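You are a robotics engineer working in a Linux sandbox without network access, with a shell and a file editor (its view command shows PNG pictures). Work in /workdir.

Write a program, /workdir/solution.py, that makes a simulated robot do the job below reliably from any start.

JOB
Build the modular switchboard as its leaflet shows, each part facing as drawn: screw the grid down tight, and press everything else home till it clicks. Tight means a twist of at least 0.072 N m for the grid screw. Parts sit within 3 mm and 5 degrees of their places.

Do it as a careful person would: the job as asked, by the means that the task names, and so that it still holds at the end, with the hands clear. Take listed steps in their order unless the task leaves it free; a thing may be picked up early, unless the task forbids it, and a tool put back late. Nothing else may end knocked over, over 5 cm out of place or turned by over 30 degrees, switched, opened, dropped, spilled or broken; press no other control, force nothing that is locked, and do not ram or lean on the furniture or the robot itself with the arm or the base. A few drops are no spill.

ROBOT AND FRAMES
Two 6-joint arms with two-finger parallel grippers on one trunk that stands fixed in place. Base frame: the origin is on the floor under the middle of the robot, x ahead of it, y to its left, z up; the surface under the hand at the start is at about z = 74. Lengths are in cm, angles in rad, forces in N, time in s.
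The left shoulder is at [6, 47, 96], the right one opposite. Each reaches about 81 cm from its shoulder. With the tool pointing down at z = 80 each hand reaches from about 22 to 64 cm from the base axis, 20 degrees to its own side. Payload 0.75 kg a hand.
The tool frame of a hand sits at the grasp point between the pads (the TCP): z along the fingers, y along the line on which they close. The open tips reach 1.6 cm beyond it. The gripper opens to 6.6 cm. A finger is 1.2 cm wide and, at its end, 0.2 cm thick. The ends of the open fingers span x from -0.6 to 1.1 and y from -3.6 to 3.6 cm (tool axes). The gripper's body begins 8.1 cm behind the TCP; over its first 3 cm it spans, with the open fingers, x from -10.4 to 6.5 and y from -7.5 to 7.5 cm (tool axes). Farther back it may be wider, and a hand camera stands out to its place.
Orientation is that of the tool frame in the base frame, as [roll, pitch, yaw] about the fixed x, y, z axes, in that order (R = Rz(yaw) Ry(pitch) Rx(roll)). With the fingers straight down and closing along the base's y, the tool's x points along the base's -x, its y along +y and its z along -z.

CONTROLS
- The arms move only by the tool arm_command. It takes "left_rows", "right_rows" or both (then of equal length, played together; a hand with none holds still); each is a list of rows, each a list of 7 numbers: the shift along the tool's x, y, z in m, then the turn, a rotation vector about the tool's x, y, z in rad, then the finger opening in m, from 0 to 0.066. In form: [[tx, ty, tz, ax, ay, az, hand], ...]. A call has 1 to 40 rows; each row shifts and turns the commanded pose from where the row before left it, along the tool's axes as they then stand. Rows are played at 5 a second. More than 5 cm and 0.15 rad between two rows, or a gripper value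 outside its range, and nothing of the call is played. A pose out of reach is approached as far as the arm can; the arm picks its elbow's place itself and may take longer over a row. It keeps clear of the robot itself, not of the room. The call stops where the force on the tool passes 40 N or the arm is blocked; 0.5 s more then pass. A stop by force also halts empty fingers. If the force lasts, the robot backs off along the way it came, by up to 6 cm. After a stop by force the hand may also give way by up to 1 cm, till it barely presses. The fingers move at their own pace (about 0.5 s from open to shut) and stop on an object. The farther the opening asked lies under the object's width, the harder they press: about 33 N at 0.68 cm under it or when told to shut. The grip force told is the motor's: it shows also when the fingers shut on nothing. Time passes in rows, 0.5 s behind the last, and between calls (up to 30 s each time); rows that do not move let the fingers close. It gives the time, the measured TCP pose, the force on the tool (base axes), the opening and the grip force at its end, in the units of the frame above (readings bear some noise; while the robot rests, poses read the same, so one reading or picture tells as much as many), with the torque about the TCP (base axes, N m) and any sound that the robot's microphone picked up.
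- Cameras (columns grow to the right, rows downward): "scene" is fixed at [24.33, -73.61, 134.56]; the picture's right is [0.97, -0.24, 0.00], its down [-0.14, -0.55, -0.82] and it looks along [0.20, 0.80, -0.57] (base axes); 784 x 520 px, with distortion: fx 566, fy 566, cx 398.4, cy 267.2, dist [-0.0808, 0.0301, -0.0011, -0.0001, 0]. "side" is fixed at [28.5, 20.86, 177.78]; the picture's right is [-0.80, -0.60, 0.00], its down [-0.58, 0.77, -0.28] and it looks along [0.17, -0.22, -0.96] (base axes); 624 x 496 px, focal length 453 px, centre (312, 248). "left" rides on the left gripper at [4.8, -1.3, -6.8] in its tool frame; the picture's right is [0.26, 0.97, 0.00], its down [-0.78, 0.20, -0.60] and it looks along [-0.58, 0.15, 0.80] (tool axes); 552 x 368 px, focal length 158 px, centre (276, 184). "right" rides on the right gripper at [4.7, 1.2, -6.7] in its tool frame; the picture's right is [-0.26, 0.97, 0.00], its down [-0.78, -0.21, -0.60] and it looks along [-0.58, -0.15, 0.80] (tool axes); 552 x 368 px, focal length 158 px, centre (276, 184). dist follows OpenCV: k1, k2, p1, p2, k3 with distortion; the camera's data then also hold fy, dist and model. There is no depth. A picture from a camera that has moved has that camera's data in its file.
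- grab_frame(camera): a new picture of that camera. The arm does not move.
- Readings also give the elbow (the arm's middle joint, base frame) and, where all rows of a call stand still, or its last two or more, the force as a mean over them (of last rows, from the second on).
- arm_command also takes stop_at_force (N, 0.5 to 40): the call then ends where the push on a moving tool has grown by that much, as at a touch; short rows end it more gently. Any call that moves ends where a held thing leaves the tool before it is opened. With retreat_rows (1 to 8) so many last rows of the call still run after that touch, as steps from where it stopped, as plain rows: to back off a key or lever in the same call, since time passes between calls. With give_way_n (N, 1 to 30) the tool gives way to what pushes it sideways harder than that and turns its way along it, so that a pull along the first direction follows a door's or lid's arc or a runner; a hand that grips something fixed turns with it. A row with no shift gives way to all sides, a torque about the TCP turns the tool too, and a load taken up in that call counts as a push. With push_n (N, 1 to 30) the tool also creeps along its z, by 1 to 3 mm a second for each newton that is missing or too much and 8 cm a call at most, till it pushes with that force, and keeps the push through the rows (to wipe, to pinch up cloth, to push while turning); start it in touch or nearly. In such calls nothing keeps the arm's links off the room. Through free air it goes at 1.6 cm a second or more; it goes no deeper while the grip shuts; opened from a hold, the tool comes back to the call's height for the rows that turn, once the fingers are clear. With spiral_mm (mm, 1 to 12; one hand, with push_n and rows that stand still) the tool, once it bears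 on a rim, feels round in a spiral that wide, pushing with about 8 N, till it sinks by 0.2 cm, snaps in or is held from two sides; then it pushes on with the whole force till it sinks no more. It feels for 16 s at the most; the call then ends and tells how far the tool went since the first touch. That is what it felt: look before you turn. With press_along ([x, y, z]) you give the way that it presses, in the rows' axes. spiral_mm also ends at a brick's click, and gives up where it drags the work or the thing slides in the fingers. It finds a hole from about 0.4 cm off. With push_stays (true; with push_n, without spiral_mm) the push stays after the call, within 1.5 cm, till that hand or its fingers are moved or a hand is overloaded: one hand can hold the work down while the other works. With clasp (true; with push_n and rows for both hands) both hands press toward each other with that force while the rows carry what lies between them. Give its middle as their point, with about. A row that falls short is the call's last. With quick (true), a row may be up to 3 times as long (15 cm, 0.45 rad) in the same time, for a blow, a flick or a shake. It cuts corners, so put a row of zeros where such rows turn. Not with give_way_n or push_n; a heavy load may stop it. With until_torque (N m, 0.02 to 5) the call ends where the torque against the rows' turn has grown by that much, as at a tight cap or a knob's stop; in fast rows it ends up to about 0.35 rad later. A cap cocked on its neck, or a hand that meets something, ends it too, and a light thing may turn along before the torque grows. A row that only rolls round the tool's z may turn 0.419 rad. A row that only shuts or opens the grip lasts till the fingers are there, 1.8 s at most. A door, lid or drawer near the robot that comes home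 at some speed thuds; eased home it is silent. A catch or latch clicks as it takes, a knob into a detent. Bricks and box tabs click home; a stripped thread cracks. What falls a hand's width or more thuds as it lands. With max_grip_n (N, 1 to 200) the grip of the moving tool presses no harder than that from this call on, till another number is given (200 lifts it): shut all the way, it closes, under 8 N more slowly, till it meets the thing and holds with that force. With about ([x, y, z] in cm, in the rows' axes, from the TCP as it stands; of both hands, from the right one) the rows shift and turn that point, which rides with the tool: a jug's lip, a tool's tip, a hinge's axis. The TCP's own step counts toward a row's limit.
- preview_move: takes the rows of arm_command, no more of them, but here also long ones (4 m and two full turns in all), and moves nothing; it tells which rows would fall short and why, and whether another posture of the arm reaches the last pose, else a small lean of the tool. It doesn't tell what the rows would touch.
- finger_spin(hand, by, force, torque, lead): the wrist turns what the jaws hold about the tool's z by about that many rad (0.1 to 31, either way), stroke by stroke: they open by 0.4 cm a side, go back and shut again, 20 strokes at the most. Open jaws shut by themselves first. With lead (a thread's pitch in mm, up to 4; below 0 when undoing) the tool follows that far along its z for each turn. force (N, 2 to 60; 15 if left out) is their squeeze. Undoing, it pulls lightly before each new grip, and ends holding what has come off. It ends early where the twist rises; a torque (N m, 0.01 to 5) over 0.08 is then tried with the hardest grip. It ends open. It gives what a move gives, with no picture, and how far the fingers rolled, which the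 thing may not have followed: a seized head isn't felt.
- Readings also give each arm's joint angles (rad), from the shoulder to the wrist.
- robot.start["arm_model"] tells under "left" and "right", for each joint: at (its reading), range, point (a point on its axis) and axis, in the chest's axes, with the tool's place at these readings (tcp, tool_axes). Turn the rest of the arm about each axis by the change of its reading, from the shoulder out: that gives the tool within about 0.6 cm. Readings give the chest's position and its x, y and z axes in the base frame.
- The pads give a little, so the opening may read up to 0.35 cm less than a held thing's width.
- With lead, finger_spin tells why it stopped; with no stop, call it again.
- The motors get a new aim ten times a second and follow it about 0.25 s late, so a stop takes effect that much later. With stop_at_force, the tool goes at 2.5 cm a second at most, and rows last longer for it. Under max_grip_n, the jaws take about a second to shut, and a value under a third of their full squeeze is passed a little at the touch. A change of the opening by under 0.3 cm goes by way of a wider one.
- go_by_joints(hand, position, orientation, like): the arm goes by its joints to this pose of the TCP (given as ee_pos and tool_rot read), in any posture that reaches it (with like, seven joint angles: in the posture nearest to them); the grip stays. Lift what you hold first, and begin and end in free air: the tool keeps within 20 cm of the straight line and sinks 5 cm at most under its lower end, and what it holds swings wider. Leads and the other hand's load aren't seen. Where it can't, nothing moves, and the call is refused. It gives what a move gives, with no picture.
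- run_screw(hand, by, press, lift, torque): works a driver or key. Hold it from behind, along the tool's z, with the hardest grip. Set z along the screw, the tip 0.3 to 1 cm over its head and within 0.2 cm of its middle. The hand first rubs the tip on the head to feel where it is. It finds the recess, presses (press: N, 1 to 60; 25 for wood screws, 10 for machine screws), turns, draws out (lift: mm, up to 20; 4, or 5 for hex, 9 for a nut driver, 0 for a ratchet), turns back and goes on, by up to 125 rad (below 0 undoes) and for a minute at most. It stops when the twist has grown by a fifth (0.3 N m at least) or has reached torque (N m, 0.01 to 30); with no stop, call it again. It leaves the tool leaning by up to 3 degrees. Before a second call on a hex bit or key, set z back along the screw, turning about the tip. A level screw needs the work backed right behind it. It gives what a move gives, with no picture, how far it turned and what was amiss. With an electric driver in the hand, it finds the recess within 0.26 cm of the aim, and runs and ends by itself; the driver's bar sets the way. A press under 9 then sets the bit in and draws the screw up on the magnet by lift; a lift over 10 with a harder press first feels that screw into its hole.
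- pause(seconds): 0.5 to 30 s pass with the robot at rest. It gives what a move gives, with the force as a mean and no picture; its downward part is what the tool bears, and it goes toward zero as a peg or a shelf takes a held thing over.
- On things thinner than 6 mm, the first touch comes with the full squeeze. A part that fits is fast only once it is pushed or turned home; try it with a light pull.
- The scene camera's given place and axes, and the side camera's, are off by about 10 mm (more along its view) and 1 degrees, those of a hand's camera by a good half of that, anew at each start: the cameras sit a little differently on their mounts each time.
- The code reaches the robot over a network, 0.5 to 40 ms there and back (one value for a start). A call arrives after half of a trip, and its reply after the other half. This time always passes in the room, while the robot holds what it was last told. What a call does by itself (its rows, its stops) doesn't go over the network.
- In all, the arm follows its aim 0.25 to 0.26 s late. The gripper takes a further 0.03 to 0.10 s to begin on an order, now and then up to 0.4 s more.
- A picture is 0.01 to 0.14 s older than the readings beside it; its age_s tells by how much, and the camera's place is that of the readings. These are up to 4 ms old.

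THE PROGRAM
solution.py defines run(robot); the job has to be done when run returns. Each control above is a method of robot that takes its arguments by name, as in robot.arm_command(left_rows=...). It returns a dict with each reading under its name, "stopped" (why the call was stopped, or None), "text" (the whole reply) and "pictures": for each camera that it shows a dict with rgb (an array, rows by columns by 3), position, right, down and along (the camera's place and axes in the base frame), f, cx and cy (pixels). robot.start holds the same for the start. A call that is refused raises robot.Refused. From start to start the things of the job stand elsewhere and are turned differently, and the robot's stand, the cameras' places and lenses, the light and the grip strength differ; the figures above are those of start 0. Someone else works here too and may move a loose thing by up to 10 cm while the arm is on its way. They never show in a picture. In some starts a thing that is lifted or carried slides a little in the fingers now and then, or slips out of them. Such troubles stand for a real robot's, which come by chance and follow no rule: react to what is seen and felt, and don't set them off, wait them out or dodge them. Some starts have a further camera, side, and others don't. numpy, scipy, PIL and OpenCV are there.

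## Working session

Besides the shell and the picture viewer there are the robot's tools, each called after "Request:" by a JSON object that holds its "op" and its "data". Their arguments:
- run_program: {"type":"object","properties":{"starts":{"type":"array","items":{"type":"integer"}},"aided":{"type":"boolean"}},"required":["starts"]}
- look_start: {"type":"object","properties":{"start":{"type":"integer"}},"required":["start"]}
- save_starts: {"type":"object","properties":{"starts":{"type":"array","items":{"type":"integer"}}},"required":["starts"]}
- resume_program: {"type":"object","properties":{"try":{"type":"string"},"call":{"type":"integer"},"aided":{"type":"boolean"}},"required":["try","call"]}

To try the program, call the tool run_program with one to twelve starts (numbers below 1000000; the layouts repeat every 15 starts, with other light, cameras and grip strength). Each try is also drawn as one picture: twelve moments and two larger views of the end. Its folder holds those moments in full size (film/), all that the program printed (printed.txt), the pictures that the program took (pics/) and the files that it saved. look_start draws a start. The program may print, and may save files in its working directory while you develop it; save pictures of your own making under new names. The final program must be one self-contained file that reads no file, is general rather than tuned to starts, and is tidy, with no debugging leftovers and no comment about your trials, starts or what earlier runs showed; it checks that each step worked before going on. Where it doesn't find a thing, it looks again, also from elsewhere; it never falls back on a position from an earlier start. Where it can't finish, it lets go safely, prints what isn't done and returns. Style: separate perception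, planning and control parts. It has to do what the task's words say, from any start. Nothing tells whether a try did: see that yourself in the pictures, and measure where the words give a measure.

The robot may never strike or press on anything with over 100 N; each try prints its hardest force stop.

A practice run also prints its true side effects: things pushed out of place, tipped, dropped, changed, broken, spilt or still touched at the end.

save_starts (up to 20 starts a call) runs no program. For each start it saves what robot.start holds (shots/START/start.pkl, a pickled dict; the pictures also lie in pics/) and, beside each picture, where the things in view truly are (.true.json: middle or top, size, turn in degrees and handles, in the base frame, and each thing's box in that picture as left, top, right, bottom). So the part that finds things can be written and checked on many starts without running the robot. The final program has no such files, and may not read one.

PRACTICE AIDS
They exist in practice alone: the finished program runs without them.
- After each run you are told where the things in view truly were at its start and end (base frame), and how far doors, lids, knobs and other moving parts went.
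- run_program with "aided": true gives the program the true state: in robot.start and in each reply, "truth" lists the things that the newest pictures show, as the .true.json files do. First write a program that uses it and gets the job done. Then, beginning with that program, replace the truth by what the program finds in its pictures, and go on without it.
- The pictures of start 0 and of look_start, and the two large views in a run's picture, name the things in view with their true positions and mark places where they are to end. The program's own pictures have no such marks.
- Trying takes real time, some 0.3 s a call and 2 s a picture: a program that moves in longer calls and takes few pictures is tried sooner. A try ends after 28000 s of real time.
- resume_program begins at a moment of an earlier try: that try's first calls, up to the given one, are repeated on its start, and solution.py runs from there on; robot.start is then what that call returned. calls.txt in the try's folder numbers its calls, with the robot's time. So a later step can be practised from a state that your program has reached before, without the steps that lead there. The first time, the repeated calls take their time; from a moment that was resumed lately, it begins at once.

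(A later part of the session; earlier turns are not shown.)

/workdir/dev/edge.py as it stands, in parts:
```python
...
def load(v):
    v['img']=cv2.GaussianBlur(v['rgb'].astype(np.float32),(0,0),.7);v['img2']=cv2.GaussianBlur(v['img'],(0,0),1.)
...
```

```bash
cd /workdir && sed -n 1,330p src/f_job.py
```

```text
TIGHT = 0.072 + 0.008  # in N m: the twist that the job asks for, and the wrist's own friction
SEATED = 0.04  # a screw that takes more twist than this bears on the grid
EMPTY = 0.15  # fingers that shut farther than this hold nothing
SCREW_OPENING = 1.4  # any wider, and a finger would meet the box's wall


class Workplace:
    """Knows the things on the bench, and moves the hand cameras to find them."""

    LOW_AREAS = [((MAT_X[0], MAT_Y[0]), (MAT_X[1], MAT_Y[1]), 0), ((TABLE_FRONT, -42), (MAT_X[0], 42), TABLE_Z),
                 ((15, -33), (16.5, -28), HOLDER_FLOOR)]
    RACK_AREAS = [((MAT_X[0], 14), (MAT_X[1], MAT_Y[1]), RACK_TOP)]

    def __init__(self, robot):
        self.sounds = set()
        self.arms = [Arm(robot, side, self.sounds) for side in ("left", "right")]
        self.arm = None  # the one that is over the bench
        self.box, self.bench, self.fittings = Thing(BOX), Thing(BENCH), Thing(FITTINGS)
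        self.seats = leaflet()
        self.loose, self.built = [], []
        self.bearing = shift()  # the work frame as the arm had to take it when it last had a free view of the box
        self.lost = []  # kinds of parts that are gone, each with the point where it was last known to be

    def missing(self):
        kinds = [seat.kind for seat in self.seats if seat.part is None]
        for part in self.loose:
            kinds.remove(part.kind)
        return kinds

    def parts(self, without=None):
        return [part for part in (*self.loose, *self.built) if part is not without]

    def things(self, without=None):
        stand = Thing(STAND, (self.arm or self.arms[0]).calibration.base)
        return [self.box, self.bench, self.fittings, Thing(ROOM), stand, *self.parts(without)]

    def travel(self, goal):
        self.arm.travel(goal, [*self.things(), Thing(CLUTTER)])

    def use(self, arm):
        """Makes this arm the working one; the other goes out of its way."""
        if self.arm not in (None, arm):
            self.travel(self.arm.rest)
        self.arm = arm
        return arm

    def look(self, learn=False):
        """A picture whose camera is placed by the box and the bench, as far as it shows them."""
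        picture, calibration = self.arm.picture(), self.arm.calibration
        doubt = calibration.doubt(picture.joints)
        blur = picture.focal * np.sqrt(np.trace(doubt[:3, :3]) / picture.eye[2] ** 2 + np.trace(doubt[3:, 3:]))
        reaches = [reach for reach in (14, 9, 6, 4) if reach < 3 * blur] + [3, 2]
        fit = locate_camera([(picture, [self.box, self.bench])], doubt, reaches, self.parts())
        say('look', self.arm.side, blur, fit.found, fit.sought, dd(difference(fit.pose, picture.camera)))  #dbg
        if fit.found > 40 and fit.share > 0.6:
            picture.camera = fit.pose
            if learn:
                calibration.learn_view(picture.joints, fit.pose, fit.information)
        return picture

    def calibrate(self, arm):
        """Learns how the camera sits on the hand, where the box stands, and how the joints' readings err."""
        calibration, outward = self.use(arm).calibration, np.sign(arm.linkage.shoulder[1])
        for y, pitch in ((38, 0.9), (30, 1.0), (44, 0.8)):
            arm.go(calibration.base @ shift(35, outward * y, 112) @ turn(-pitch * Y) @ FINGERS_DOWN)
            pictures = []
            for opening in (0.8, 3.5, WIDEST):
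                arm.grip(opening, 4)
                pictures.append(arm.picture())
            fit = find_mount(pictures)
            say('mount', fit.found, fit.sought, dd(difference(fit.pose, calibration.given_mount)))  #dbg
            if fit.share > 0.8:
                break
        else:
            raise Failure("the camera does not show its fingers")
        calibration.learn_mount(fit.pose, fit.information)
        for x, y in ((38, 6), (35, -4), (40, 16), (33, 6)):
            arm.go(within_reach(arm, calibration.base @ shift(x, y, 99) @ turn(-outward * 0.3 * X) @ FINGERS_DOWN))
            picture = arm.picture()
            fit = find_box(picture)
            say('box', fit.found, fit.sought)  #dbg
            if fit.found > 120 and fit.share > 0.8:
                break
        else:
            raise Failure("the wall box is not to be seen")
        calibration.learn_view(picture.joints, fit.pose, fit.information)
        for x, y, distance, step in ((0, 0, 24, 0.7), (0, 0, 22, 0.9), (0, 0, 20, 1.2), (0, 0, 18, 1.5), (0, 0, 17, 2),
                                     (-4, 10, 20, 2), (0, 0, 16, 2), (-5, 18, 20, 2), (0, 0, 16, 2), (0, 0, 16, 2)):
            tools = viewpoints(arm, [x, outward * y, BOX_TOP], distance, [*self.things(), Thing(CLUTTER)])[::3]
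            joints = calibration.joints(tools)
            near = length(joints - arm.q) < step
            if near.any():
                self.travel(tools[near][np.argmax([np.linalg.det(calibration.doubt(q)) for q in joints[near]])])
                yield self.look(learn=True)

    def view(self, target, distance, learn=False, sight=None):
        """Takes a picture of the target, if either arm can: from above, or along the line of sight either way."""
        for arm in sorted(self.arms, key=lambda arm: arm is not self.arm):
            tools = viewpoints(arm, target, distance, [*self.things(), Thing(CLUTTER)])
            if len(tools):
                rays = unit(target - (tools @ arm.calibration.mount)[:, :3, 3])
                askew = length(tools[:, :2, 2]) if sight is None else 2 * abs(abs(rays @ sight) - 0.75)
                self.use(arm)
                self.travel(tools[np.argmin(length(arm.calibration.joints(tools) - arm.q) + 4 * askew)])
                return [self.look(learn)]
        return []

    def survey(self):
        """Calibrates both arms and finds the parts."""
        for arm in self.arms:
            arm.go(shift(z=4) @ arm.tool)
            arm.go(arm.rest)
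        pictures = []
        for arm, ys in zip(self.arms, ((8, 21, 33), (-3, -15, -25, -35))):
            pictures += list(self.calibrate(arm))[3:]
            for row, y in enumerate(ys):
                for x in ((-10, 2, 14) if y < -10 else (-8, 12))[::(-1) ** row]:
                    pictures += self.view([x, y, 2], 19, learn=True)
        self.discover(pictures)
        for x, y in ((13, -10), (12, -34), (2, -19), (-9, -13), (-9, -31), (3, -37), (14, -21), (-12, -2)):
            if self.missing():
                pictures += self.view([x, y, 2], 15)
                self.discover(pictures, np.array([x, y]))

    def discover(self, pictures, around=None, fallen=False):
        """Adds the missing parts that the pictures show, anywhere or within 14 cm of a point."""
        for big in (True, False):
            areas = self.LOW_AREAS[:1] + self.RACK_AREAS if big else self.LOW_AREAS
            if fallen:
                tops = {round(apply(t.pose, t.shape.high)[2], 1) for t in self.parts() if t.kind.plate}
                areas = areas + [((-12, -12), (20, 40), z) for z in tops]
                areas += [((-BOX_X, -BOX_Y), (BOX_X, BOX_Y), z) for z in (FLOOR, LEDGE_TOP, BOX_TOP, FACE)]
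            if around is not None:
                areas = [(np.maximum(low, around[:2] - 14), np.minimum(high, around[:2] + 14), z) for low, high, z in areas]
            areas = [area for area in areas if np.less(area[0], area[1]).all()]
            for tipped in (False, True)[:1 + (fallen and not big)]:
                wanted = [kind for kind in self.missing() if kind.plate == big]
                for part in find_parts(pictures, wanted, areas, [self.box, self.bench, self.fittings, *self.parts()], tipped):
                    say('found', part.kind.name, pp(part.pose), part.mark, part.evidence)  #dbg
                    self.loose.append(part)

    def search(self, kind, near, views=None):
        """Looks over the bench, first near the given point, for a missing part of this kind. Tells if it is found."""
        wanted, pictures = self.missing().count(kind), []
        for target, distance in search_pattern(near)[:views] if wanted else ():
            self.arm.opening = WIDEST
            for picture in self.view(target, distance):
                pictures = [*pictures[-7:], picture]
                self.review(picture)
                if len(pictures) > 1:
                    self.discover(pictures, target, fallen=True)
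            if self.missing().count(kind) < wanted:
                return True
        return False

    def lose(self, part):
        say('lost', part.kind.name, pp(part.pose))  #dbg
        self.loose.remove(part)
        self.lost.append((part.kind, part.pose[:3, 3]))

    def find_lost(self):
        for _ in range(4):
            if self.lost:
                self.search(*self.lost.pop(0), views=6)
        self.lost.clear()

    def review(self, picture):
        """Forgets the loose parts that the picture would show plainly if they were still in their places."""
        for part in list(self.loose):
            tops = apply(part.pose, part.shape.corners())
            tops, others = tops[np.argsort(tops[:, 2])[4:]], [self.box, self.fittings, *self.parts(part)]
            plain = picture.shows(tops) & (length(tops - picture.eye) < 20) & ~picture.blocked(tops, others)
            if plain.all() and recognise([picture], part, others)[0] < LIKELY:
                self.lose(part)

    def confirm(self, part, picture):
        """Updates a loose part from a close picture."""
        snap('confirm', self, part)  #dbg
        mark, seen = recognise([picture], part, [self.box, *self.parts(part)])
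        say('confirm', part.kind.name, mark, *([dd(difference(seen.pose, part.pose)), seen.evidence] if seen else []))  #dbg
        if mark < LIKELY:
            self.lose(part)
            raise Failure(f"the {part.kind.name} is not where it was")
        if part.kind in FACING_SIGNS:
            seen.evidence += part.evidence * np.sign(seen.pose[:3, 0] @ part.pose[:3, 0])
            seen.pose = seen.pose @ turn(np.pi * (seen.evidence < 0) * Z)
        part.pose, part.evidence = seen.pose, abs(seen.evidence)

    def inspect(self, part):
        """Looks at a rocker switch from its sides, which tells best which way it faces."""
        part.inspected = True
        for distance in (14, 12.5, 16):
            for picture in self.view(apply(part.pose, CAP_TOP * Z), distance, sight=part.pose[:3, 1]):
                self.confirm(part, picture)
            if part.evidence > 8:
                return

    @property
    def grid(self):
        return next((part for part in self.built if part.kind is GRID), None)

    @property
    def grid_play(self):
        """How the grid is shifted and turned in the box."""
        return shift(*self.grid.pose[:2, 3]) @ turn(yaw_of(self.grid.pose) * Z) if self.grid else shift()

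    def landmarks(self, without):
        parts = [part for part in self.built if part is not without]
        modules = [part for part in parts if part.kind in MODULES]
        if len(modules) == len(MODULES):
            parts = [part for part in parts if part not in modules] + [Thing(FULL_ROWS, self.grid_play)]
        return [self.box, *parts]

    def sight_box(self, without=None):
        """A picture placed by the box and what is built into it, and the work frame as the arm has to take it."""
        picture, load = self.arm.picture(), self.arm.load
        expected, others = picture.camera, [part for part in self.parts() if part is without or part in self.loose]
        snap('box', self, without)  #dbg
        if load:
            self.check_hold(picture)
        about_box = lever(picture.eye - BOX_TOP * Z)
        doubt = self.arm.calibration.doubt(picture.joints) + about_box @ spread(0.15, 0.15, 0, 0, 0, 0.01) @ about_box.T
        veiled = load and load.kind.plate
        if veiled:
            picture.camera = inverse(self.bearing) @ expected
            doubt = about_box @ spread(0.12, 0.12, 0.04, 0.001, 0.001, 0.001) @ about_box.T
        fit = place_camera(picture, doubt, self.landmarks(without), others, load)
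        self.fit = fit  #dbg
        picture.camera = fit.pose if fit.share > 0.5 else expected
        frame = expected @ inverse(picture.camera)
        self.bearing = self.bearing if veiled else frame
        return picture, frame

    def check_hold(self, picture):
        """Updates how the working hand holds its load."""
        load = self.arm.load
        snap('hold', self)  #dbg
        fit, hold = locate_held(picture, load.shape, self.arm.holds)
        self.hold = fit, difference(fit.pose, load.pose)  #dbg
        if self.arm.width < EMPTY or fit.share < 0.45:
            say('hold', self.arm.width, fit.found, fit.sought)  #dbg
            raise Failure(f"the {load.kind.name} does not sit in the fingers")
        load.pose, self.arm.holds = fit.pose, [hold]


class Builder(Workplace):
    """Takes the parts, puts them into their seats and makes them fast."""

    def place_of(self, seat):
        """The seat's pose; all that comes after the grid follows its play."""
        return seat.pose if seat.kind is GRID else self.grid_play @ seat.pose

    def sight_seat(self, seat):
        """The seat's pose as the working arm has to take it."""
        picture, frame = self.sight_box(seat.part)
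        if seat.kind is SCREW:
            self.grid.pose = locate([picture], self.grid, spread(0.1, 0.1, *[1e-3] * 3, 0.01), (3, 2), [self.box]).pose
        return frame @ self.place_of(seat)

    def lift(self, height):
        self.arm.go(within_reach(self.arm, shift(z=height) @ self.arm.tool), 0.25)

    def take(self, part, carry):
        """Comes down over the part, looking at it on the way, and closes the fingers on it."""
        arm, planned = self.use(carry.arm), part.pose
        arm.opening = min(carry.opening + FINGER_GAP, WIDEST)
        self.travel(within_reach(arm, shift(z=max(2.4, 5 - apply(planned @ carry.take, PAD)[2])) @ planned @ carry.take))
        arm.opening = carry.opening
        for rise in (1.6, 0):
            picture = arm.picture()
            self.confirm(part, picture)
            self.review(picture)
            if part.kind.symmetry == ROUND:
                part.pose = part.pose @ turn(yaw_of(inverse(part.pose) @ planned) * Z)
            change = difference(part.pose, planned)
            if self.lost or length(change[:3]) > 1 or length(change[3:]) > 0.3:
                raise Failure(f"the {part.kind.name} or a part beside it lies otherwise than it seemed")
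            goal = within_reach(arm, shift(z=rise) @ part.pose @ carry.take) if rise else part.pose @ carry.take
            arm.go(goal, 0.2)
            arm.settle(goal)
        say('at', dd(difference(arm.tool, goal)), arm.force)  #dbg
        if length(difference(arm.tool, goal)[:3]) > 0.4:
            self.lose(part)
            raise Failure(f"something keeps the hand from the {part.kind.name}")
        arm.grip(0, 5, max_grip_n=200)
        if not carry.width - 0.5 < arm.width < carry.opening - FINGER_GAP + 0.25:
            say('width', arm.width)  #dbg
            arm.grip(carry.opening)
            self.lift(2.5)
            raise Failure(f"the fingers missed the {part.kind.name}")
        self.loose.remove(part)
        slip = apply(inverse(arm.tool) @ goal, PAD) - PAD
        arm.load, part.pose = part, shift(slip[0], 0, slip[2]) @ carry.held
        self.lift(1.6)
        unturned = difference(inverse(carry.take), carry.held)
        arm.holds = [nudged(part.pose, share * unturned) for share in np.linspace(0, 1, int(length(unturned[3:]) / 0.12) + 1)]
        self.check_hold(arm.picture())
        say('held', self.hold[0].found, self.hold[0].sought, dd(self.hold[1]), 'w', arm.width)  #dbg

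    def let_go(self, pose):
        """Opens the fingers round the load, which then has this pose, and draws them off upwards."""
        arm, part = self.arm, self.arm.load
        for gap in (1.1, 0.8, 0.6, 0.45):
            if clearance(hand_points(arm.width + gap, arm.calibration.mount), shift(z=0.3) @ arm.tool, self.things()) > 0.05:
                break
        arm.grip(arm.width + gap, 4)
        arm.load, part.pose = None, pose
        self.lift(2.5)
        return part

    def set_down(self, place):
        """Stands the load on the mat."""
        arm = self.arm
        self.travel(within_reach(arm, shift(z=1) @ place @ inverse(arm.load.pose)))
        self.check_hold(arm.picture())
        for rise in (0.3, -0.1):
            arm.go(shift(z=rise) @ place @ inverse(arm.load.pose), 0.1)
            arm.settle(shift(z=rise) @ place @ inverse(arm.load.pose), learn=rise > 0)
        say('set down', dd(difference(arm.tool @ arm.load.pose, place)), arm.force)  #dbg
        self.loose.append(self.let_go(place))

    def align(self, seat, twist, rise, tolerance, tries):
        """Brings the load over its seat by sight. Gives the seat's pose as the arm has to take it."""
        arm, radius = self.arm, length(seat.kind.shape.high[:2])
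        for left in reversed(range(tries)):
            target = self.sight_seat(seat) @ twist
            if seat.kind.symmetry == ROUND:
                arm.load.pose = arm.load.pose @ turn(yaw_of(inverse(arm.tool @ arm.load.pose) @ target) * Z)
            tool = shift(z=rise) @ target @ inverse(arm.load.pose)
            if np.isinf(strain(arm, tool)):
```

```bash
cd /workdir && sed -n 331,620p src/f_job.py; cat dev/harness.py dev/build.py
```

```text
                tool = within_reach(arm, tool, arm.load.pose[:3, 3])
            goal = tool @ arm.load.pose
            room = clearance(hand_points(arm.width, arm.calibration.mount), shift(z=seat.release - rise) @ tool, self.things())
            if np.isinf(strain(arm, tool)) or tilt_of(goal) * radius > 0.3 + rise - seat.entry or room < -0.6:
                say('turned', room, pp(tool @ FINGERS_DOWN), pp(goal))  #dbg
                raise Failure(f"the {seat.kind.name} has turned in the fingers")

            def miss():
                step = difference(arm.tool @ arm.load.pose, goal)
                return max(abs(step[:2]).max() + 0.7 * radius * abs(step[5]), abs(step[2]) / 4, length(step[3:5]) * min(radius, 2))

            say('align', rise, miss(), dd(difference(arm.tool @ arm.load.pose, goal)), 'box', self.fit.found, self.fit.sought, pp(target), 'hold', self.hold[0].found, self.hold[0].sought, dd(self.hold[1]))  #dbg
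            if miss() < tolerance:
                break
            for _ in range(4):
                arm.settle(tool)
                if miss() < 0.8 * tolerance:
                    break
        return target

    def lower(self, target, rise, pace):
        """Lowers the load to this height over the target. Gives the height that it has got to."""
        arm = self.arm
        arm.go(shift(z=rise) @ target @ inverse(arm.load.pose), pace)
        say('lower', rise, dd(difference(arm.tool @ arm.load.pose, target)), arm.force)  #dbg
        return self.height_over(target)

    def height_over(self, target):
        return (self.arm.tool @ self.arm.load.pose)[2, 3] - target[2, 3]

    def enter(self, seat, twist):
        """Gets the load past the rim of its seat, by feel where it comes down on it. Gives the seat's pose."""
        arm = self.arm
        inside = seat.entry - min(0.35, 0.4 * (seat.entry - seat.release))
        for attempt in range(4):
            target = self.align(seat, twist, seat.entry + 0.42, 0.05, 3)
            if self.lower(target, max(seat.entry - 0.7, seat.release - 0.05), 0.06) > inside and attempt:
                if seat.kind is COVER:
                    return target  # there is no room for the fingers, so it is left to be shuffled in
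                arm.push(4, 3, spiral_mm=3)
                say('spiral', dd(difference(arm.tool @ arm.load.pose, target)), arm.force)  #dbg
                target = shift(*difference(arm.tool @ arm.load.pose, target)[:2]) @ target
            if self.height_over(target) < inside:
                return target
            self.lift(0.5)
        raise Failure(f"the {seat.kind.name} does not go into its seat")

    def insert(self, seat, goal):
        """Sets the load into its seat and lets go of it."""
        arm, twist = self.arm, turn(yaw_of(inverse(self.place_of(seat)) @ goal) * Z)
        clear = seat.entry + (2.0 if seat.kind in MODULES else 1.0)
        self.travel(within_reach(arm, shift(z=clear) @ self.place_of(seat) @ twist @ inverse(arm.load.pose)))
        self.align(seat, twist, clear, 0.15, 3)
        target = self.enter(seat, twist)
        if seat.kind in MODULES:
            target = shift(y=-0.08) @ target  # keeps its cap off the neighbour's
        if seat.kind is not COVER:
            self.lower(target, seat.release - 0.05, 0.1)
            if seat.force and "snap" not in self.sounds:
                arm.push(seat.force, 6)
                say('push', dd(difference(arm.tool @ arm.load.pose, target)), arm.force)  #dbg
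        seat.part = self.let_go(self.place_of(seat) @ shift(z=seat.release * (seat.kind is SCREW)) @ twist)
        self.built.append(seat.part)

    def bring(self, seat):
        """Fetches a part for the seat; it changes hands or grasps on the mat where one grasp cannot do it."""
        for _ in range(10):
            self.find_lost()
            if not any(part.kind is seat.kind for part in self.loose) and not self.search(seat.kind, self.arm.tool[:3, 3]):
                raise Failure(f"the {seat.kind.name} is nowhere to be seen")
            parts = [part for part in self.loose if part.kind is seat.kind]
            part, carry = plan_carry(self.arms, parts, shift(z=seat.release) @ self.place_of(seat), self.things(), self.loose)
            if part.kind is ROCKER and part.evidence < 8 and not part.inspected:
                self.inspect(part)
                continue
            say('PLAN', part.kind.name, pp(part.pose), carry.arm.side, carry.cost, carry.final or pp(carry.goal), 'tool', pp(part.pose @ carry.take @ FINGERS_DOWN), pp(carry.goal @ inverse(carry.held) @ FINGERS_DOWN))  #dbg
            if carry.final and part.kind.plate:
                self.use(carry.arm).opening = carry.opening
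                self.travel(within_reach(carry.arm, shift(z=1.2) @ carry.goal @ inverse(carry.held)))
                self.sight_box()
                say('bearing', self.fit.found, self.fit.sought, pp(self.bearing @ self.place_of(seat)))  #dbg
            self.take(part, carry)
            if carry.final:
                self.sounds.discard("snap")
                return self.insert(seat, carry.goal)
            self.set_down(carry.goal)
        raise Failure(f"the {seat.kind.name} cannot be brought to its seat")

    def offset_of(self, seat):
        """How far the part is seen to be off its seat. One that is not in it at all counts as loose again."""
        picture, _ = self.sight_box(seat.part)
        part, others = seat.part, [self.box, *self.parts(seat.part)]
        home = shift(z=seat.pose[2, 3] - part.pose[2, 3]) @ part.pose
        fits = [locate([picture], Thing(part.shape, shift(z=rise) @ home), spread(0.08, 0.08, 0.3, 0.02, 0.02, 0.02),
                       (5, 3, 2), others) for rise in np.arange(0, seat.entry + 0.2, 0.45)]
        fit = max(fits, key=lambda fit: fit.share + 0.1 * (fit is fits[0]))
        say('offset', [(f.found, f.sought) for f in fits], dd(difference(fit.pose, home)))  #dbg
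        if fit.share < 0.4:
            self.unseat(seat, None)
        if seat.kind is GRID and fit.pose[2, 3] < home[2, 3] + 0.2:
            part.pose = shift(*fit.pose[:2, 3], home[2, 3]) @ turn(yaw_of(fit.pose) * Z)
        return fit.pose, difference(fit.pose, home)

    def unseat(self, seat, pose):
        part, seat.part = seat.part, None
        self.built.remove(part)
        self.loose.append(part)
        if pose is None:
            self.lose(part)
        else:
            part.pose = pose
        raise Failure(f"the {seat.kind.name} does not sit in its place")

    def press(self, part, force, rise=0.0, **options):
        """Presses with both fingertips on the middle of a part that stands this high over its seat."""
        top = apply(part.pose, part.kind.patches[0][2] * Z) + rise * Z
        arm, arm.opening, tool = plan_press(self.arms, part, top, self.things(part))
        self.use(arm)
        self.travel(within_reach(arm, shift(z=2) @ tool))
        tool = self.sight_box(part)[1] @ tool
        arm.go(shift(z=0.9) @ tool, 0.2)
        arm.settle(shift(z=0.9) @ tool)
        arm.go(shift(z=0.1) @ tool, 0.1)
        arm.push(force, 3 if options else 10, **options)
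        say('press', force, dd(difference(arm.tool, tool)), arm.force)  #dbg
        self.lift(2.5)

    def shuffle_in(self, seat):
        """Moves a plate that hangs on a rim about with the fingertips till it drops in."""
        for left in reversed(range(5)):
            pose, offset = self.offset_of(seat)
            if offset[2] + 6 * abs(offset[3:5]).sum() < seat.entry - 0.33:
                return
            if not left or length(offset[:2]) + 10 * abs(offset[5]) > 0.6:
                self.unseat(seat, pose)
            self.press(seat.part, 2.5, offset[2], spiral_mm=3)

    def press_round(self, part):
        """Presses again on all that this part may have sprung out of its catch."""
        self.sounds.clear()
        for seat in self.seats:
            if seat.done and seat.force and part.distance(apply(seat.part.pose, seat.part.shape.surface())).min() < 2.5:
                if seat.part.pose[2, 3] > FLOOR or self.grid is None:
                    self.press(seat.part, seat.force)
        self.sounds.discard("snap")

    def snap_home(self, seat):
        """Presses the part till it clicks, and its neighbours too where something was heard to spring out."""
        clicked = "snap" in self.sounds
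        for factor in (1, 1.7, 2.5):
            if clicked and "pop" not in self.sounds:
                break
            pose, offset = self.offset_of(seat)
            if offset[2] > seat.entry - 0.15 or factor > 1 and offset[2] > 0.6:
                self.unseat(seat, pose)
            if "pop" in self.sounds:
                self.press_round(seat.part)
            self.press(seat.part, factor * seat.force)
            clicked = clicked or "snap" in self.sounds
        pose, offset = self.offset_of(seat)
        if not clicked and length(offset[:3]) > 0.2:
            self.unseat(seat, pose)

    def pinch(self, seat, grasp):
        """Closes the fingers on a screw's head, with their tips just clear of the grid."""
        arm = self.arm
        arm.settle(shift(z=1.1) @ self.sight_seat(seat) @ grasp)
        goal = self.sight_seat(seat) @ grasp
        for _ in range(5):
            arm.settle(goal, learn=False)
            if length(difference(arm.tool, goal)[:3] * [1, 1, 2]) < 0.12:
                break
        self.d = difference(arm.tool, goal)  #dbg
        arm.grip(0)
        if not 0.55 < arm.width < 1.1:
            arm.grip(SCREW_OPENING)
            self.lift(2.5)
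            raise Failure("the fingers missed the screw's head")

    def tighten(self, seat):
        """Runs the screw down in long strokes, then works it tight in short steps till their twist is enough."""
        place = self.place_of(seat)
        arm, start = plan_turning(self.arms, [*place[:2, 3], GRID_TOP + 0.13])
        grasp = inverse(place) @ start @ shift(-0.15)
        self.use(arm).opening = SCREW_OPENING
        self.travel(within_reach(arm, shift(z=1.5) @ place @ grasp))
        twists, resists, tight = [], False, False
        for stroke in range(36):
            self.pinch(seat, grasp)
            before, readings = arm.q[5], []
            if resists:
                while len(readings) < 8 and not arm.stopped:
                    arm.roll(0.29, 0.1)
                    readings.append(arm.twist)
                resists = bool(np.sum(readings) / 8 > SEATED or twists)
                twists += [np.sum(readings) / 8] * resists
            else:
                arm.roll(STROKE, until_torque=SEATED + 0.01)
                resists = bool(arm.stopped) or stroke > 7
            say('stroke', self.d[:3], abs(arm.q[5] - before), bool(arm.stopped), 'w', arm.width, arm.force[2], np.round(np.array(readings or [arm.twist]) * 100).astype(int), np.sum(readings) / .08)  #dbg
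            arm.grip(SCREW_OPENING)
            self.lift(1.3)
            tight = len(twists) > 2 and np.mean(sorted(twists)[-2:]) > TIGHT
            if tight:
                break
            arm.roll(-abs(arm.q[5] - before))
        self.lift(1.0)
        arm.grip(3)
        if self.offset_of(seat)[1][2] > 0.25 or not tight:
            raise Failure("the screw does not pull the grid down tight")
        print(f"A grid screw took a twist of {np.mean(sorted(twists)[-2:]):.3f} N m.")
        seat.part.pose = self.place_of(seat)

    def fasten(self, seat):
        if seat.kind.plate:
            self.shuffle_in(seat)
        if seat.force:
            self.snap_home(seat)
        if seat.kind is SCREW:
            self.arm.grip(3)
            self.offset_of(seat)
            self.tighten(seat)

    def feel_down(self, place):
        """Lowers a load that hangs in the fingers in an unknown way till it touches the mat, and leaves it there."""
        arm = self.arm
        tool = place @ inverse(arm.load.pose)
        self.travel(within_reach(arm, shift(z=arm.load.shape.radius) @ tool))
        drop = -arm.tool[2, :3] * (apply(arm.tool, FINGERTIP)[2] - place[2, 3] - 0.5)
        arm.play([np.r_[drop / 30, 0, 0, 0]] * 30, stop_at_force=12)
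        self.loose.append(self.let_go(place))
        self.lose(self.loose[-1])

    def recover(self):
        """Frees the working hand after a step has failed."""
        arm = self.arm
        if arm.opening == 0:
            arm.grip(0 if arm.load else arm.width + 0.6)
        if arm.load and arm.width < EMPTY:
            self.lost.append((arm.load.kind, arm.tool[:3, 3]))
            arm.load = None
        if arm.load:
            place = plan_set_down(arm, self.things())
            try:
                self.set_down(place)
            except Failure:
                if not arm.load or arm.width < EMPTY:
                    raise
                self.feel_down(place)

    def install(self, seat):
        for left in reversed(range(8)):
            try:
                self.recover()
                if seat.part is None:
                    self.bring(seat)
                self.fasten(seat)
                seat.done = True
                return
            except Failure as failure:
                say('FAILURE', failure)  #dbg
                if not left:
                    raise

    def build(self):
        if not self.built and not self.loose:  #dbg
            self.survey()  #dbg
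        self.survey()  #final
        for seat in self.seats:
            if seat.done or skipped(self, seat): continue  #dbg
            checkpoint(self, seat)  #dbg
            self.install(seat)

    def withdraw(self):
        """Puts down whatever is still held and takes the hand out of the way."""
        for step in (self.recover, self.recover, lambda: self.travel(self.arm.rest)) if self.arm else ():
            with contextlib.suppress(Failure):
                step()


def run(robot):
    builder = Builder(robot)  #final
    builder = restored(robot) or Builder(robot)  #dbg
    try:
        builder.build()
        print("The switchboard is built.")
    except Failure as failure:
        print(f"Stopped because {failure}. Not done: " + ", ".join(s.kind.name for s in builder.seats if not s.done))
    builder.withdraw()
import pickle as _pk, time as _time, traceback as _tb, json as _json, glob as _glob, os as _os
np.set_printoptions(precision=2,suppress=True,linewidth=220)
_LOG=[];_SAY=[None];OPT={}
def say(*a):
    if a and isinstance(a[0],str) and a[0]=='FAILURE':
        OPT['fails']=OPT.get('fails',99)-1
        if OPT['fails']<0: say('LAST FAILURE',a[1]);raise SystemError('too many failures')
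    a=[round(float(x),2) if isinstance(x,(float,np.floating)) else x for x in a]
    s=' '.join(' '.join(map(str,a)).replace('[ ','[').split())
    if _SAY[0] is None: print(f'[{len(_LOG)}]',s)
    elif _SAY[0]:
        with open(_SAY[0],'a') as f: print(f'[{len(_LOG)}]',s,file=f)
def pp(T): return 'None' if T is None else f'{T[:3,3]} y{np.degrees(yaw_of(T)):.1f} t{np.degrees(tilt_of(T)):.1f}'
def dd(d): return '<'+' '.join(f'{v*100:.0f}' for v in d[:3])+'|'+' '.join(f'{v:.1f}' for v in np.degrees(d[3:]))+'>'
def report(arm,tag,goal=None):
    r=arm.reply
    extra=[l.replace('; the commanded pose is now the measured one','')[:130] for l in r['text'].split('\n') if not l.startswith(('left_','right_','chest','clock','truth','stops so')) and 'joints allow' not in l]
    if _SAY[0] and 'torque grew' not in str(extra): say(tag,'w',arm.width,*extra)
class Recorder:
    def __init__(s,robot): s.robot=robot;s.start=robot.start;s.Refused=robot.Refused;s.f=open('log.pkl','wb');_pk.dump(('start',{},dict(robot.start)),s.f);s.truth=robot.start.get('truth');s.last=robot.start;s.moved=0
    def __getattr__(s,name):
        def call(**kw):
            try: r=getattr(s.robot,name)(**kw)
            except s.robot.Refused as e:
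                _LOG.append(name);_pk.dump((name,kw,str(e)),s.f);say('REFUSED',name,str(e)[:150]);raise
            q=dict(r)
            if q.get('pictures'): q['pictures']={k:dict(v,rgb=cv2.imencode('.png',np.asarray(v['rgb'],np.uint8))[1]) for k,v in q['pictures'].items()}
            if r.get('truth'): s.truth=r['truth']
            _LOG.append(name);_pk.dump((name,kw,q),s.f);s.f.flush()
            if name!='grab_frame': s.last=r;s.moved=len(_LOG)
            if s.last['clock']>OPT.get('clock',1e9): raise SystemError('time is up')
            return r
        return call
class _P(_pk.Pickler):
    def persistent_id(s,o):
        if isinstance(o,Recorder): return 'robot'
        if isinstance(o,(Kind,Shape)):
            for k,v in globals().items():
                if v is o: return k
                if isinstance(v,Kind) and v.shape is o: return k+'.shape'
        if isinstance(o,type) and globals().get(o.__name__) is o and o is not Rotation: return o.__name__
    def reducer_override(s,o):
        if type(o) in (Builder,Arm,Linkage,Calibration,Thing,Part,Seat,Fit,Picture): return (object.__new__,(type(o),),o.__dict__)
        return NotImplemented
class _Q(_P):
    def persistent_id(s,o):
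        if isinstance(o,(Fit,Picture)) or any(o is x for x in s.drop): return 'none'
        return _P.persistent_id(s,o)
def snap(tag,J,x=None):
    if not _SAY[0] and 'snapfile' not in OPT: return
    import io;b=io.BytesIO();q=_Q(b);q.drop=[a.calibration.views for a in J.arms]+[a.reply for a in J.arms];q.dump((J,x))
    with open(OPT.get('snapfile','snaps.pkl'),'ab') as f: _pk.dump((J.arms[0].robot.__dict__.get('i',len(_LOG)),tag,b.getvalue()),f)
def load_state(f,robot):
    u=_pk.Unpickler(open(f,'rb'));u.persistent_load=lambda k:robot if k=='robot' else eval(k);return u.load()
def checkpoint(J,seat):
    i=J.seats.index(seat);say('SEAT',i,seat.kind.name,'call',J.arms[0].robot.moved,'t',J.arms[0].robot.last['clock'])
    with open(f'state{i}.pkl','wb') as f: _P(f).dump(J)
    if i>=OPT.get('until',99): raise SystemError('until')
def start_number(robot):
    for f in _glob.glob('/workdir/shots/*/pics/*scene.json'):
        if length(np.subtract(_json.load(open(f))['position'],robot.start['pictures']['scene']['position']))<.02: return int(f.split('/')[3])
def skipped(J,seat):
    if 'n' not in OPT: OPT['n']=start_number(J.arms[0].robot) if 'skip' in OPT else None
    if J.seats.index(seat) in OPT.get('skip',{}).get(OPT['n'],()): return True
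def restored(robot):
    if robot.start['clock']>1:
        J=load_state('/workdir/runs/'+OPT['state'],robot);J.__dict__.setdefault('lost',[]);J.__dict__.setdefault('bearing',shift());J.sounds=J.arms[0].sounds=J.arms[1].sounds=set()
        for s,t in zip(J.seats,leaflet()): s.entry,s.release,s.force,s.pose=t.entry,t.release,t.force,t.pose
        for i in OPT.get('done',()): J.seats[i].done=True
        return J
_run=globals().get('run')
def run(robot):
    _SAY[0]='say.txt';t=_time.time();c=_time.process_time();R=Recorder(robot)
    try: globals().get('experiment',_run)(R)
    except SystemError as e: say(e)
    except Exception: say(_tb.format_exc());print(_tb.format_exc()[-400:])
    say('END clock',R.last['clock'],'real',_time.time()-t,'cpu',_time.process_time()-c,'MB',__import__('resource').getrusage(0).ru_maxrss//1000)
import sys,glob,re
def build(extra=None,final=False):
    parts=[open(f).read().rstrip('\n')+'\n' for f in sorted(glob.glob('/workdir/src/[a-z]_*.py'))]
    s='\n\n'.join(parts)
    if final: s=''.join(l.replace('  #final','') for l in s.splitlines(True) if '#dbg' not in l)
    else:
        s=''.join(l for l in s.splitlines(True) if '#final' not in l)
        s+='\n\n'+open('/workdir/dev/harness.py').read()
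        for e in extra or []: s+='\n\n'+(f'OPT.update({e})' if '=' in e else open(e).read())
    return s
if __name__=='__main__':
    a=sys.argv[1:]
    s=build(final=True) if a==['final'] else build(a)
    compile(s,'solution.py','exec');open('/workdir/solution.py','w').write(s);print(len(s.splitlines()),'lines')
```

```bash
cd /workdir && python3 - <<'E'
import json,glob
seen=set()
for f in sorted(glob.glob('shots/*/pics/*.true.json'))[:12]:
    d=json.load(open(f))
    L=d if isinstance(d,list) else d.get('things',d)
    for t in L:
        n=t['name'] if isinstance(t,dict) else t
        if ('driver' in n or 'screw' in n) and n not in seen:
            seen.add(n);print(t if isinstance(t,dict) else (t,L[t]))
E
ls dev; for s in 0 3 5 7 13; do echo == $s; grep -E "stroke" runs/044_start$s/say.txt | head -24 | cut -c1-120; done
```

```text
{'name': 'grid screw', 'centre': [36.2, -9.9, 74.9], 'size': [0.9, 0.9, 1.8], 'yaw': 55.0, 'tilt': 0, 'foot_top_z': [74.0, 75.8]}
S.py
ba1.pkl
ba1.py
ba2.pkl
ba2.py
base.py
build.py
cal1.pkl
calls.py
crop.py
ed.py
edge.py
exp_servo.py
fing.pkl
fing.py
fing2.py
fitted.pkl
harness.py
k1.py
k2.py
last.sh
mk25.py
mk5.py
mksnaps.py
mont.py
moves.py
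p1.py
p2.py
p3.py
p4.py
p5.py
p6.py
plot.py
q1.py
q2.py
q3.py
q4.py
q5.py
set15.pkl
set17.pkl
set18.pkl
set21.pkl
set22.pkl
set26.pkl
set27.pkl
set40.pkl
set5.pkl
show.py
sum.sh
t1.py
t10.py
t11.py
t12.py
t13.py
t14.py
t15.py
t16.py
t2.py
t3.py
t4.py
t5.py
t6.py
t7.py
t8.py
t9.py
util.py
x1.py
x10.py
x2.py
x3.py
x4.py
x5.py
x6.py
x7.py
x8.py
x9.py
x_common.py
x_old.py
== 0
[403] stroke [0.15 -0.16 0.4 ] 5.19 False w 0.8 5.1 [7] 0.0
[416] stroke [0. -0.2 0.28] 1.32 True w 0.8 6.7 [4] 0.0
[437] stroke [0.03 -0.18 0.32] 2.32 False w 0.8 3.8 [2 2 7 4 13 9 11 4] 6.74
[457] stroke [0.15 -0.14 0.38] 2.32 False w 0.77 11.4 [9 0 -2 12 49 51 16 3] 17.2
[477] stroke [0.08 -0.13 0.37] 2.32 False w 0.77 8.3 [7 8 5 5 48 27 9 -1] 13.66
[496] stroke [0.07 -0.15 0.32] 1.39 True w 0.8 5.2 [-3] 0.0
[517] stroke [0.09 -0.18 0.33] 2.31 False w 0.61 8.9 [11 8 3 0 37 32 5 3] 12.37
[536] stroke [0.11 -0.22 0.37] 1.58 True w 0.77 4.4 [ 2 5 3 22 62 156 44] 36.9
[557] stroke [0.07 -0.12 0.35] 2.32 False w 0.61 8.2 [10 -1 3 7 35 27 7 4] 11.4
[576] stroke [0.07 -0.19 0.36] 1.18 True w 0.67 6.6 [6] 0.0
[594] stroke [0.04 -0.18 0.28] 1.16 True w 0.0 5.7 [-3 3 -3 0 3] 0.01
[608] stroke [0.12 -0.14 0.41] 1.15 True w 0.67 7.8 [8] 0.0
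[629] stroke [0.11 -0.17 0.4 ] 2.32 False w 0.0 10.8 [5 -3 6 8 92 13 -5 0] 14.64
[649] stroke [-0.03 -0.06 0.37] 2.31 False w 0.16 8.2 [0 3 4 4 8 2 6 4] 3.87
[666] stroke [-0. -0.24 0.44] 1.45 True w 0.0 6.0 [3 -2 7 9 0] 2.18
[730] stroke [0.02 -0.01 0.02] 0.74 True w 0.8 4.4 [0] 0.0
[747] stroke [-0. 0. -0.01] 2.3 False w 0.77 4.7 [3 7 13 8 12 12 10 14] 9.97
[763] stroke [-0.03 0.01 0.04] 2.31 False w 0.77 1.1 [0 4 -2 -2 3 3 9 6] 2.73
[779] stroke [-0.04 0.04 0.01] 2.31 False w 0.77 5.3 [1 5 3 4 7 7 11 12] 6.21
== 3
[309] stroke [0.03 -0. 0.04] 5.19 False w 0.8 3.8 [-1] 0.0
[318] stroke [-0.03 -0.07 -0.01] 3.14 True w 0.8 1.6 [-5] 0.0
[336] stroke [0.01 0.11 -0.02] 2.31 False w 0.8 0.3 [0 0 2 3 10 8 4 5] 4.04
[352] stroke [0.04 -0.07 -0.01] 2.31 False w 0.8 1.4 [6 9 8 3 5 2 3 7] 5.38
[369] stroke [0.06 0.04 0.04] 2.31 False w 0.81 0.4 [0 6 5 4 4 -1 3 4] 3.14
[385] stroke [-0.02 0.03 0. ] 2.31 False w 0.8 6.5 [4 4 4 6 9 2 7 8] 5.66
[403] stroke [0.02 0.06 -0.03] 2.32 False w 0.8 -0.4 [1 4 -2 -2 1 2 0 -2] 0.49
[419] stroke [0.01 -0.02 -0.05] 2.32 False w 0.8 1.0 [2 6 4 3 2 3 4 -2] 2.67
[435] stroke [-0.08 -0.04 0.02] 2.32 False w 0.8 0.2 [4 5 4 7 1 1 5 1] 3.49
[451] stroke [-0.02 0.02 -0.01] 2.32 False w 0.8 0.8 [5 6 8 6 6 0 4 2] 4.63
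[467] stroke [-0.04 -0.01 0.03] 2.32 False w 0.8 0.0 [4 3 5 3 6 3 1 -2] 3.11
[483] stroke [-0.03 -0.05 0.01] 2.32 False w 0.8 4.6 [5 6 3 5 3 3 0 2] 3.35
[499] stroke [0.06 -0.07 -0.02] 2.32 False w 0.8 3.4 [6 7 4 3 3 0 3 2] 3.43
[518] stroke [0.05 0.05 0.02] 2.31 False w 0.76 -0.6 [7 2 2 1 5 7 2 2] 3.42
[534] stroke [0.02 -0.07 0.01] 2.31 False w 0.8 1.4 [2 3 5 5 3 4 2 4] 3.57
[550] stroke [-0.01 -0. -0.01] 2.31 False w 0.78 7.6 [5 6 7 9 9 7 2 8] 6.72
[567] stroke [0.07 0.01 0.01] 2.31 False w 0.76 3.9 [7 4 11 2 8 7 5 7] 6.56
[586] stroke [0.03 -0.02 0.02] 2.32 False w 0.76 2.6 [3 4 12 8 5 1 3 4] 5.16
[601] stroke [-0. -0.06 -0.05] 1.6 True w 0.0 0.5 [2 3 4 4 10 0] 3.04
[619] stroke [-0.07 -0.04 -0.04] 2.28 True w 0.0 0.1 [4 6 11 9 5 -2 2 2] 4.57
[636] stroke [-0.03 -0.03 -0.04] 2.31 False w 0.8 8.4 [9 5 15 4 6 3 7 6] 6.82
[654] stroke [-0.04 -0. -0.02] 2.32 False w 0.76 4.1 [6 2 7 9 5 5 0 1] 4.49
[670] stroke [0.04 -0.05 -0.03] 2.31 False w 0.8 5.9 [8 8 7 4 7 -1 5 5] 5.4
[686] stroke [-0.02 0. -0.06] 2.31 False w 0.78 7.3 [6 6 4 7 3 6 6 3] 5.05
== 5
[321] stroke [0.03 -0.02 -0.02] 5.2 False w 0.78 2.3 [-1] 0.0
[334] stroke [-0.06 0.03 -0.12] 5.19 False w 0.78 0.3 [-1] 0.0
[344] stroke [0.02 -0.06 -0.04] 5.19 False w 0.78 -0.1 [2] 0.0
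[354] stroke [-0.09 0.07 0.01] 5.2 False w 0.78 0.8 [-1] 0.0
[363] stroke [0.05 -0.07 -0.01] 5.19 False w 0.78 6.3 [0] 0.0
[372] stroke [-0.02 0.04 0.03] 4.27 True w 0.78 -1.0 [2] 0.0
[392] stroke [-0.02 -0.06 0.02] 2.32 False w 0.78 2.4 [1 7 -2 3 0 1 1 -2] 1.36
[401] stroke [-0.07 0.04 -0. ] 5.19 False w 0.78 3.3 [7] 0.0
[410] stroke [0.05 -0. 0. ] 0.18 True w 0.74 4.6 [-3] 0.0
[427] stroke [-0.01 -0.1 -0.03] 2.31 False w 0.77 5.5 [6 5 3 9 13 7 15 5] 7.93
[443] stroke [-0.03 -0.04 -0.01] 2.3 False w 0.73 6.9 [6 9 6 5 11 11 4 12] 8.05
[459] stroke [0. -0.04 0.02] 2.31 False w 0.77 5.7 [3 12 2 5 9 12 8 14] 8.1
== 7
[325] stroke [-0.01 0.01 0.03] 5.19 False w 0.78 4.9 [-2] 0.0
[334] stroke [0.04 0.03 0.04] 5.19 False w 0.78 6.1 [4] 0.0
[343] stroke [0.04 0.04 0.01] 5.2 False w 0.78 5.6 [-2] 0.0
[352] stroke [0.05 0.1 -0.01] 5.2 False w 0.78 10.3 [-3] 0.0
[364] stroke [0.06 -0.01 -0.02] 4.6 True w 0.78 1.9 [-5] 0.0
[381] stroke [0.05 0.02 0.02] 2.32 False w 0.78 3.1 [2 -3 2 -1 1 -1 2 -3] -0.28
[390] stroke [0.01 0.09 -0.01] 5.19 False w 0.78 8.2 [2] 0.0
[399] stroke [-0.02 -0.02 0.03] 5.2 False w 0.78 6.4 [1] 0.0
[408] stroke [-0.04 0.02 -0.05] 5.19 False w 0.78 8.2 [3] 0.0
[424] stroke [0.02 0.06 -0.04] 2.32 False w 0.75 2.8 [7 7 15 6 2 5 -1 -1] 5.18
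[440] stroke [-0.04 -0.05 -0.03] 2.32 False w 0.75 7.6 [8 7 7 9 -1 9 2 8] 6.34
[456] stroke [-0.06 -0.01 -0.03] 2.31 False w 0.75 6.0 [4 4 5 10 -4 9 4 1] 4.01
[472] stroke [-0. 0.05 -0.02] 2.31 False w 0.78 3.2 [10 8 12 8 3 4 3 6] 6.84
[488] stroke [0.03 0.08 0.02] 2.31 False w 0.75 5.8 [6 10 10 3 10 -1 9 7] 6.7
[507] stroke [0.06 0.05 -0.04] 2.31 False w 0.75 -4.9 [2 10 8 2 13 7 5 2] 5.99
[524] stroke [0.02 0.07 -0.05] 2.31 False w 0.75 -4.6 [0 12 10 10 9 0 5 4] 6.09
[540] stroke [-0. 0.11 -0.01] 2.31 False w 0.78 3.7 [5 7 9 11 9 2 7 4] 6.79
[556] stroke [0.06 0.05 -0.02] 2.31 False w 0.75 3.9 [8 8 9 11 8 6 -2 4] 6.55
[573] stroke [-0.01 0.03 -0.04] 2.32 False w 0.75 -5.6 [6 10 9 8 5 6 -2 6] 5.92
[589] stroke [-0. -0.04 0.03] 1.33 True w 0.0 -0.8 [4 4 -2 0 2] 0.95
[606] stroke [0. -0. -0.04] 2.31 False w 0.75 6.9 [10 7 7 9 3 5 0 10] 6.5
[622] stroke [0.04 0.06 -0.02] 2.31 False w 0.78 6.8 [6 4 5 7 6 7 7 7] 6.22
[641] stroke [-0.04 -0.01 -0.05] 2.33 False w 0.75 -5.7 [8 2 12 4 5 6 1 1] 4.84
[657] stroke [0.03 0.03 -0.03] 2.3 False w 0.72 6.8 [8 5 9 2 2 8 1 1] 4.61
== 13
[272] stroke [-0.05 0.02 -0.04] 4.41 True w 0.81 -1.1 [-1] 0.0
[290] stroke [-0.01 0.07 0.02] 2.32 False w 0.8 0.2 [0 4 4 3 2 -3 -2 0] 1.04
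[299] stroke [-0.05 -0.01 0.04] 5.13 True w 0.8 0.5 [-2] 0.0
[317] stroke [0.01 -0.04 -0.03] 2.32 False w 0.8 -2.9 [-1 -1 -3 3 1 3 6 0] 0.98
[327] stroke [0. 0.01 -0.05] 5.2 False w 0.8 0.1 [-2] 0.0
[336] stroke [-0.06 0.06 -0.02] 5.16 True w 0.81 1.6 [-5] 0.0
[353] stroke [-0.01 -0.01 -0.02] 2.31 False w 0.8 6.3 [-1 1 6 7 10 5 3 6] 4.6
[369] stroke [-0.07 0.06 -0.01] 2.31 False w 0.8 2.9 [6 6 2 9 3 6 5 9] 5.84
[387] stroke [0.02 0.04 -0. ] 2.31 False w 0.79 -1.1 [2 3 2 2 -1 2 3 3] 1.88
[403] stroke [-0.07 0.03 -0.04] 2.32 False w 0.8 2.6 [7 8 9 6 5 7 5 5] 6.52
[419] stroke [0.01 0.02 -0.01] 2.31 False w 0.8 5.7 [6 6 6 4 2 5 2 4] 4.37
[435] stroke [0.03 0. -0.03] 2.31 False w 0.81 1.6 [8 7 5 9 5 5 3 7] 6.05
[451] stroke [0.06 -0.02 -0.04] 2.31 False w 0.79 5.0 [7 9 9 5 12 11 4 5] 7.77
[467] stroke [0.09 0.01 -0.01] 1.45 True w 0.0 -0.4 [6 1 8 1 -1 -4] 1.46
[488] stroke [-0.11 -0.06 -0.06] 2.31 False w 0.79 3.3 [10 7 3 12 7 11 7 7] 8.0
[506] stroke [0.02 0. -0.01] 2.02 True w 0.0 0.3 [8 4 10 8 1 -3 2] 3.77
[523] stroke [-0.07 0.06 0.04] 2.31 False w 0.76 5.0 [6 6 12 8 10 4 7 5] 7.24
[539] stroke [-0.04 0. -0.06] 1.45 True w 0.0 0.0 [3 3 1 2 -1 2] 1.34
[556] stroke [-0.04 0.01 0.01] 2.32 False w 0.76 2.6 [12 4 8 6 4 4 8 1] 6.04
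[572] stroke [-0.06 0.04 -0.04] 2.31 False w 0.79 7.1 [5 9 5 8 10 12 8 6] 7.93
[588] stroke [-0. -0.03 -0.05] 2.31 False w 0.8 2.1 [7 9 12 5 7 8 7 7] 7.8
[604] stroke [-0.02 -0.04 -0.02] 1.16 True w 0.0 0.3 [6 7 0 1 -6] 1.01
[620] stroke [-0.02 0.02 0.02] 1.16 True w 0.0 -0.3 [1 5 -1 2] 0.82
[637] stroke [-0.01 0.01 -0.03] 2.31 False w 0.81 2.8 [11 6 4 6 10 8 8 7] 7.61
```

View /workdir/start0/pics/000_scene.png

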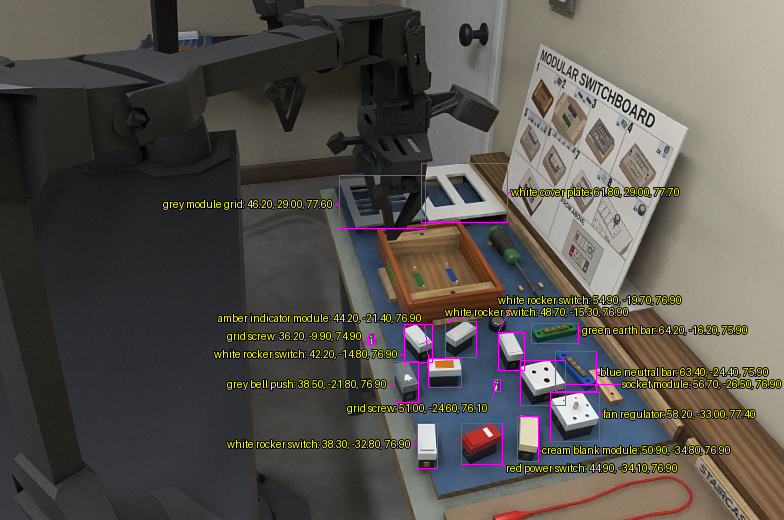

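```bash
cd /workdir && grep -l -i "truth" dev/x*.py; echo; cat dev/x7.py | head -70; python3 - <<'E'
from dev.S import *
for n in (0,1,3,5,6,7,9,13):
    names=set();gf={}
    import pickle
    f=open(f'runs/044_start{n}/log.pkl','rb')
    while True:
        try: name,kw,r=pickle.load(f)
        except EOFError: break
        if isinstance(r,str): continue
        for t in r.get('truth') or []: names.add(t['name'])
        for s in ('left','right'):
            if s+'_width' in r and .6<r[s+'_width']<.9 and r[s+'_grip_force']>10: gf.setdefault(s,[]).append(r[s+'_grip_force'])
            if s+'_width' in r and 1.5<r[s+'_width']<3 and r[s+'_grip_force']>10: gf.setdefault(s+'big',[]).append(r[s+'_grip_force'])
    print(n,{k:round(float(np.median(v)),1) for k,v in gf.items()},[x for x in names if 'driv' in x or 'box' in x or 'knob' in x])
E
```

```text
dev/x10.py
dev/x7.py
dev/x8.py
dev/x_common.py
dev/x_old.py

def experiment(robot):
    J=load_state('/workdir/runs/030_start21/state4.pkl',robot);arm=J.arms[1];J.arm=arm
    for a in J.arms: a.read(robot.start);a.aim=None
    seat=J.seats[3];place=J.place_of(seat)
    def t6(): return float(-Rotation.from_euler('xyz',arm.reply['right_tool_rot']).as_matrix()[:,2]@arm.reply['right_ft_torque'])
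    def yaw():
        arm.picture();return [t for t in robot.truth if 'screw' in t['name']][:1]
    _,start=plan_turning([arm],[*place[:2,3],GRID_TOP]);start=inverse(place)@start
    arm.grip(1.4);J.lift(1.3);say(yaw())
    def grab(q6):
        arm.roll(q6-arm.q[5]);S=start@turn((q6+2.6)*Z)
        arm.settle(shift(z=1.15)@J.sight_seat(seat)@S);goal=shift(z=.08)@J.sight_seat(seat)@S@shift(-.2)
        for _ in range(6):
            arm.settle(goal,learn=False);d=difference(arm.tool,goal)
            if length(d[:2])<.1 and abs(d[2])<.04: break
        arm.grip(0,4);say('GRIP',dd(d),'w',arm.width,arm.force)
    def step(a):
        arm.play([np.eye(6)[5]*a/4]*4);o=[t6()]
        for _ in range(3): arm.read(robot.pause(seconds=.5));o.append(t6())
        say(' ',np.array(o),np.mean(o),'w',arm.width,arm.force[2],[t['yaw'] for t in yaw()])
    for k in range(2):
        grab(-.5)
        for i in range(5): step(-.3 if k==0 else -.5)
        arm.grip(1.4);J.lift(1.3)
    for k in range(3):
        grab(-2.6)
        for i in range(5): step(.3)
        arm.grip(1.4);J.lift(1.3)
0 {'rightbig': 33.0, 'leftbig': 33.1, 'right': 32.7, 'left': 33.0} []
1 {'rightbig': 33.0} []
3 {'leftbig': 22.0, 'rightbig': 22.0, 'right': 22.0, 'left': 22.0} []
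5 {'rightbig': 33.0, 'leftbig': 32.9, 'right': 33.0} []
6 {'rightbig': 22.9} ['cross screwdriver', 'black regulator knob', 'wooden wall box']
7 {'rightbig': 33.0, 'leftbig': 33.0, 'left': 33.0} ['cross screwdriver', 'black regulator knob', 'wooden wall box']
9 {'rightbig': 23.0, 'leftbig': 23.0, 'right': 23.1} ['black regulator knob']
13 {'rightbig': 20.9, 'leftbig': 21.1, 'right': 21.0, 'left': 21.0} ['cross screwdriver', 'black regulator knob', 'wooden wall box']
```

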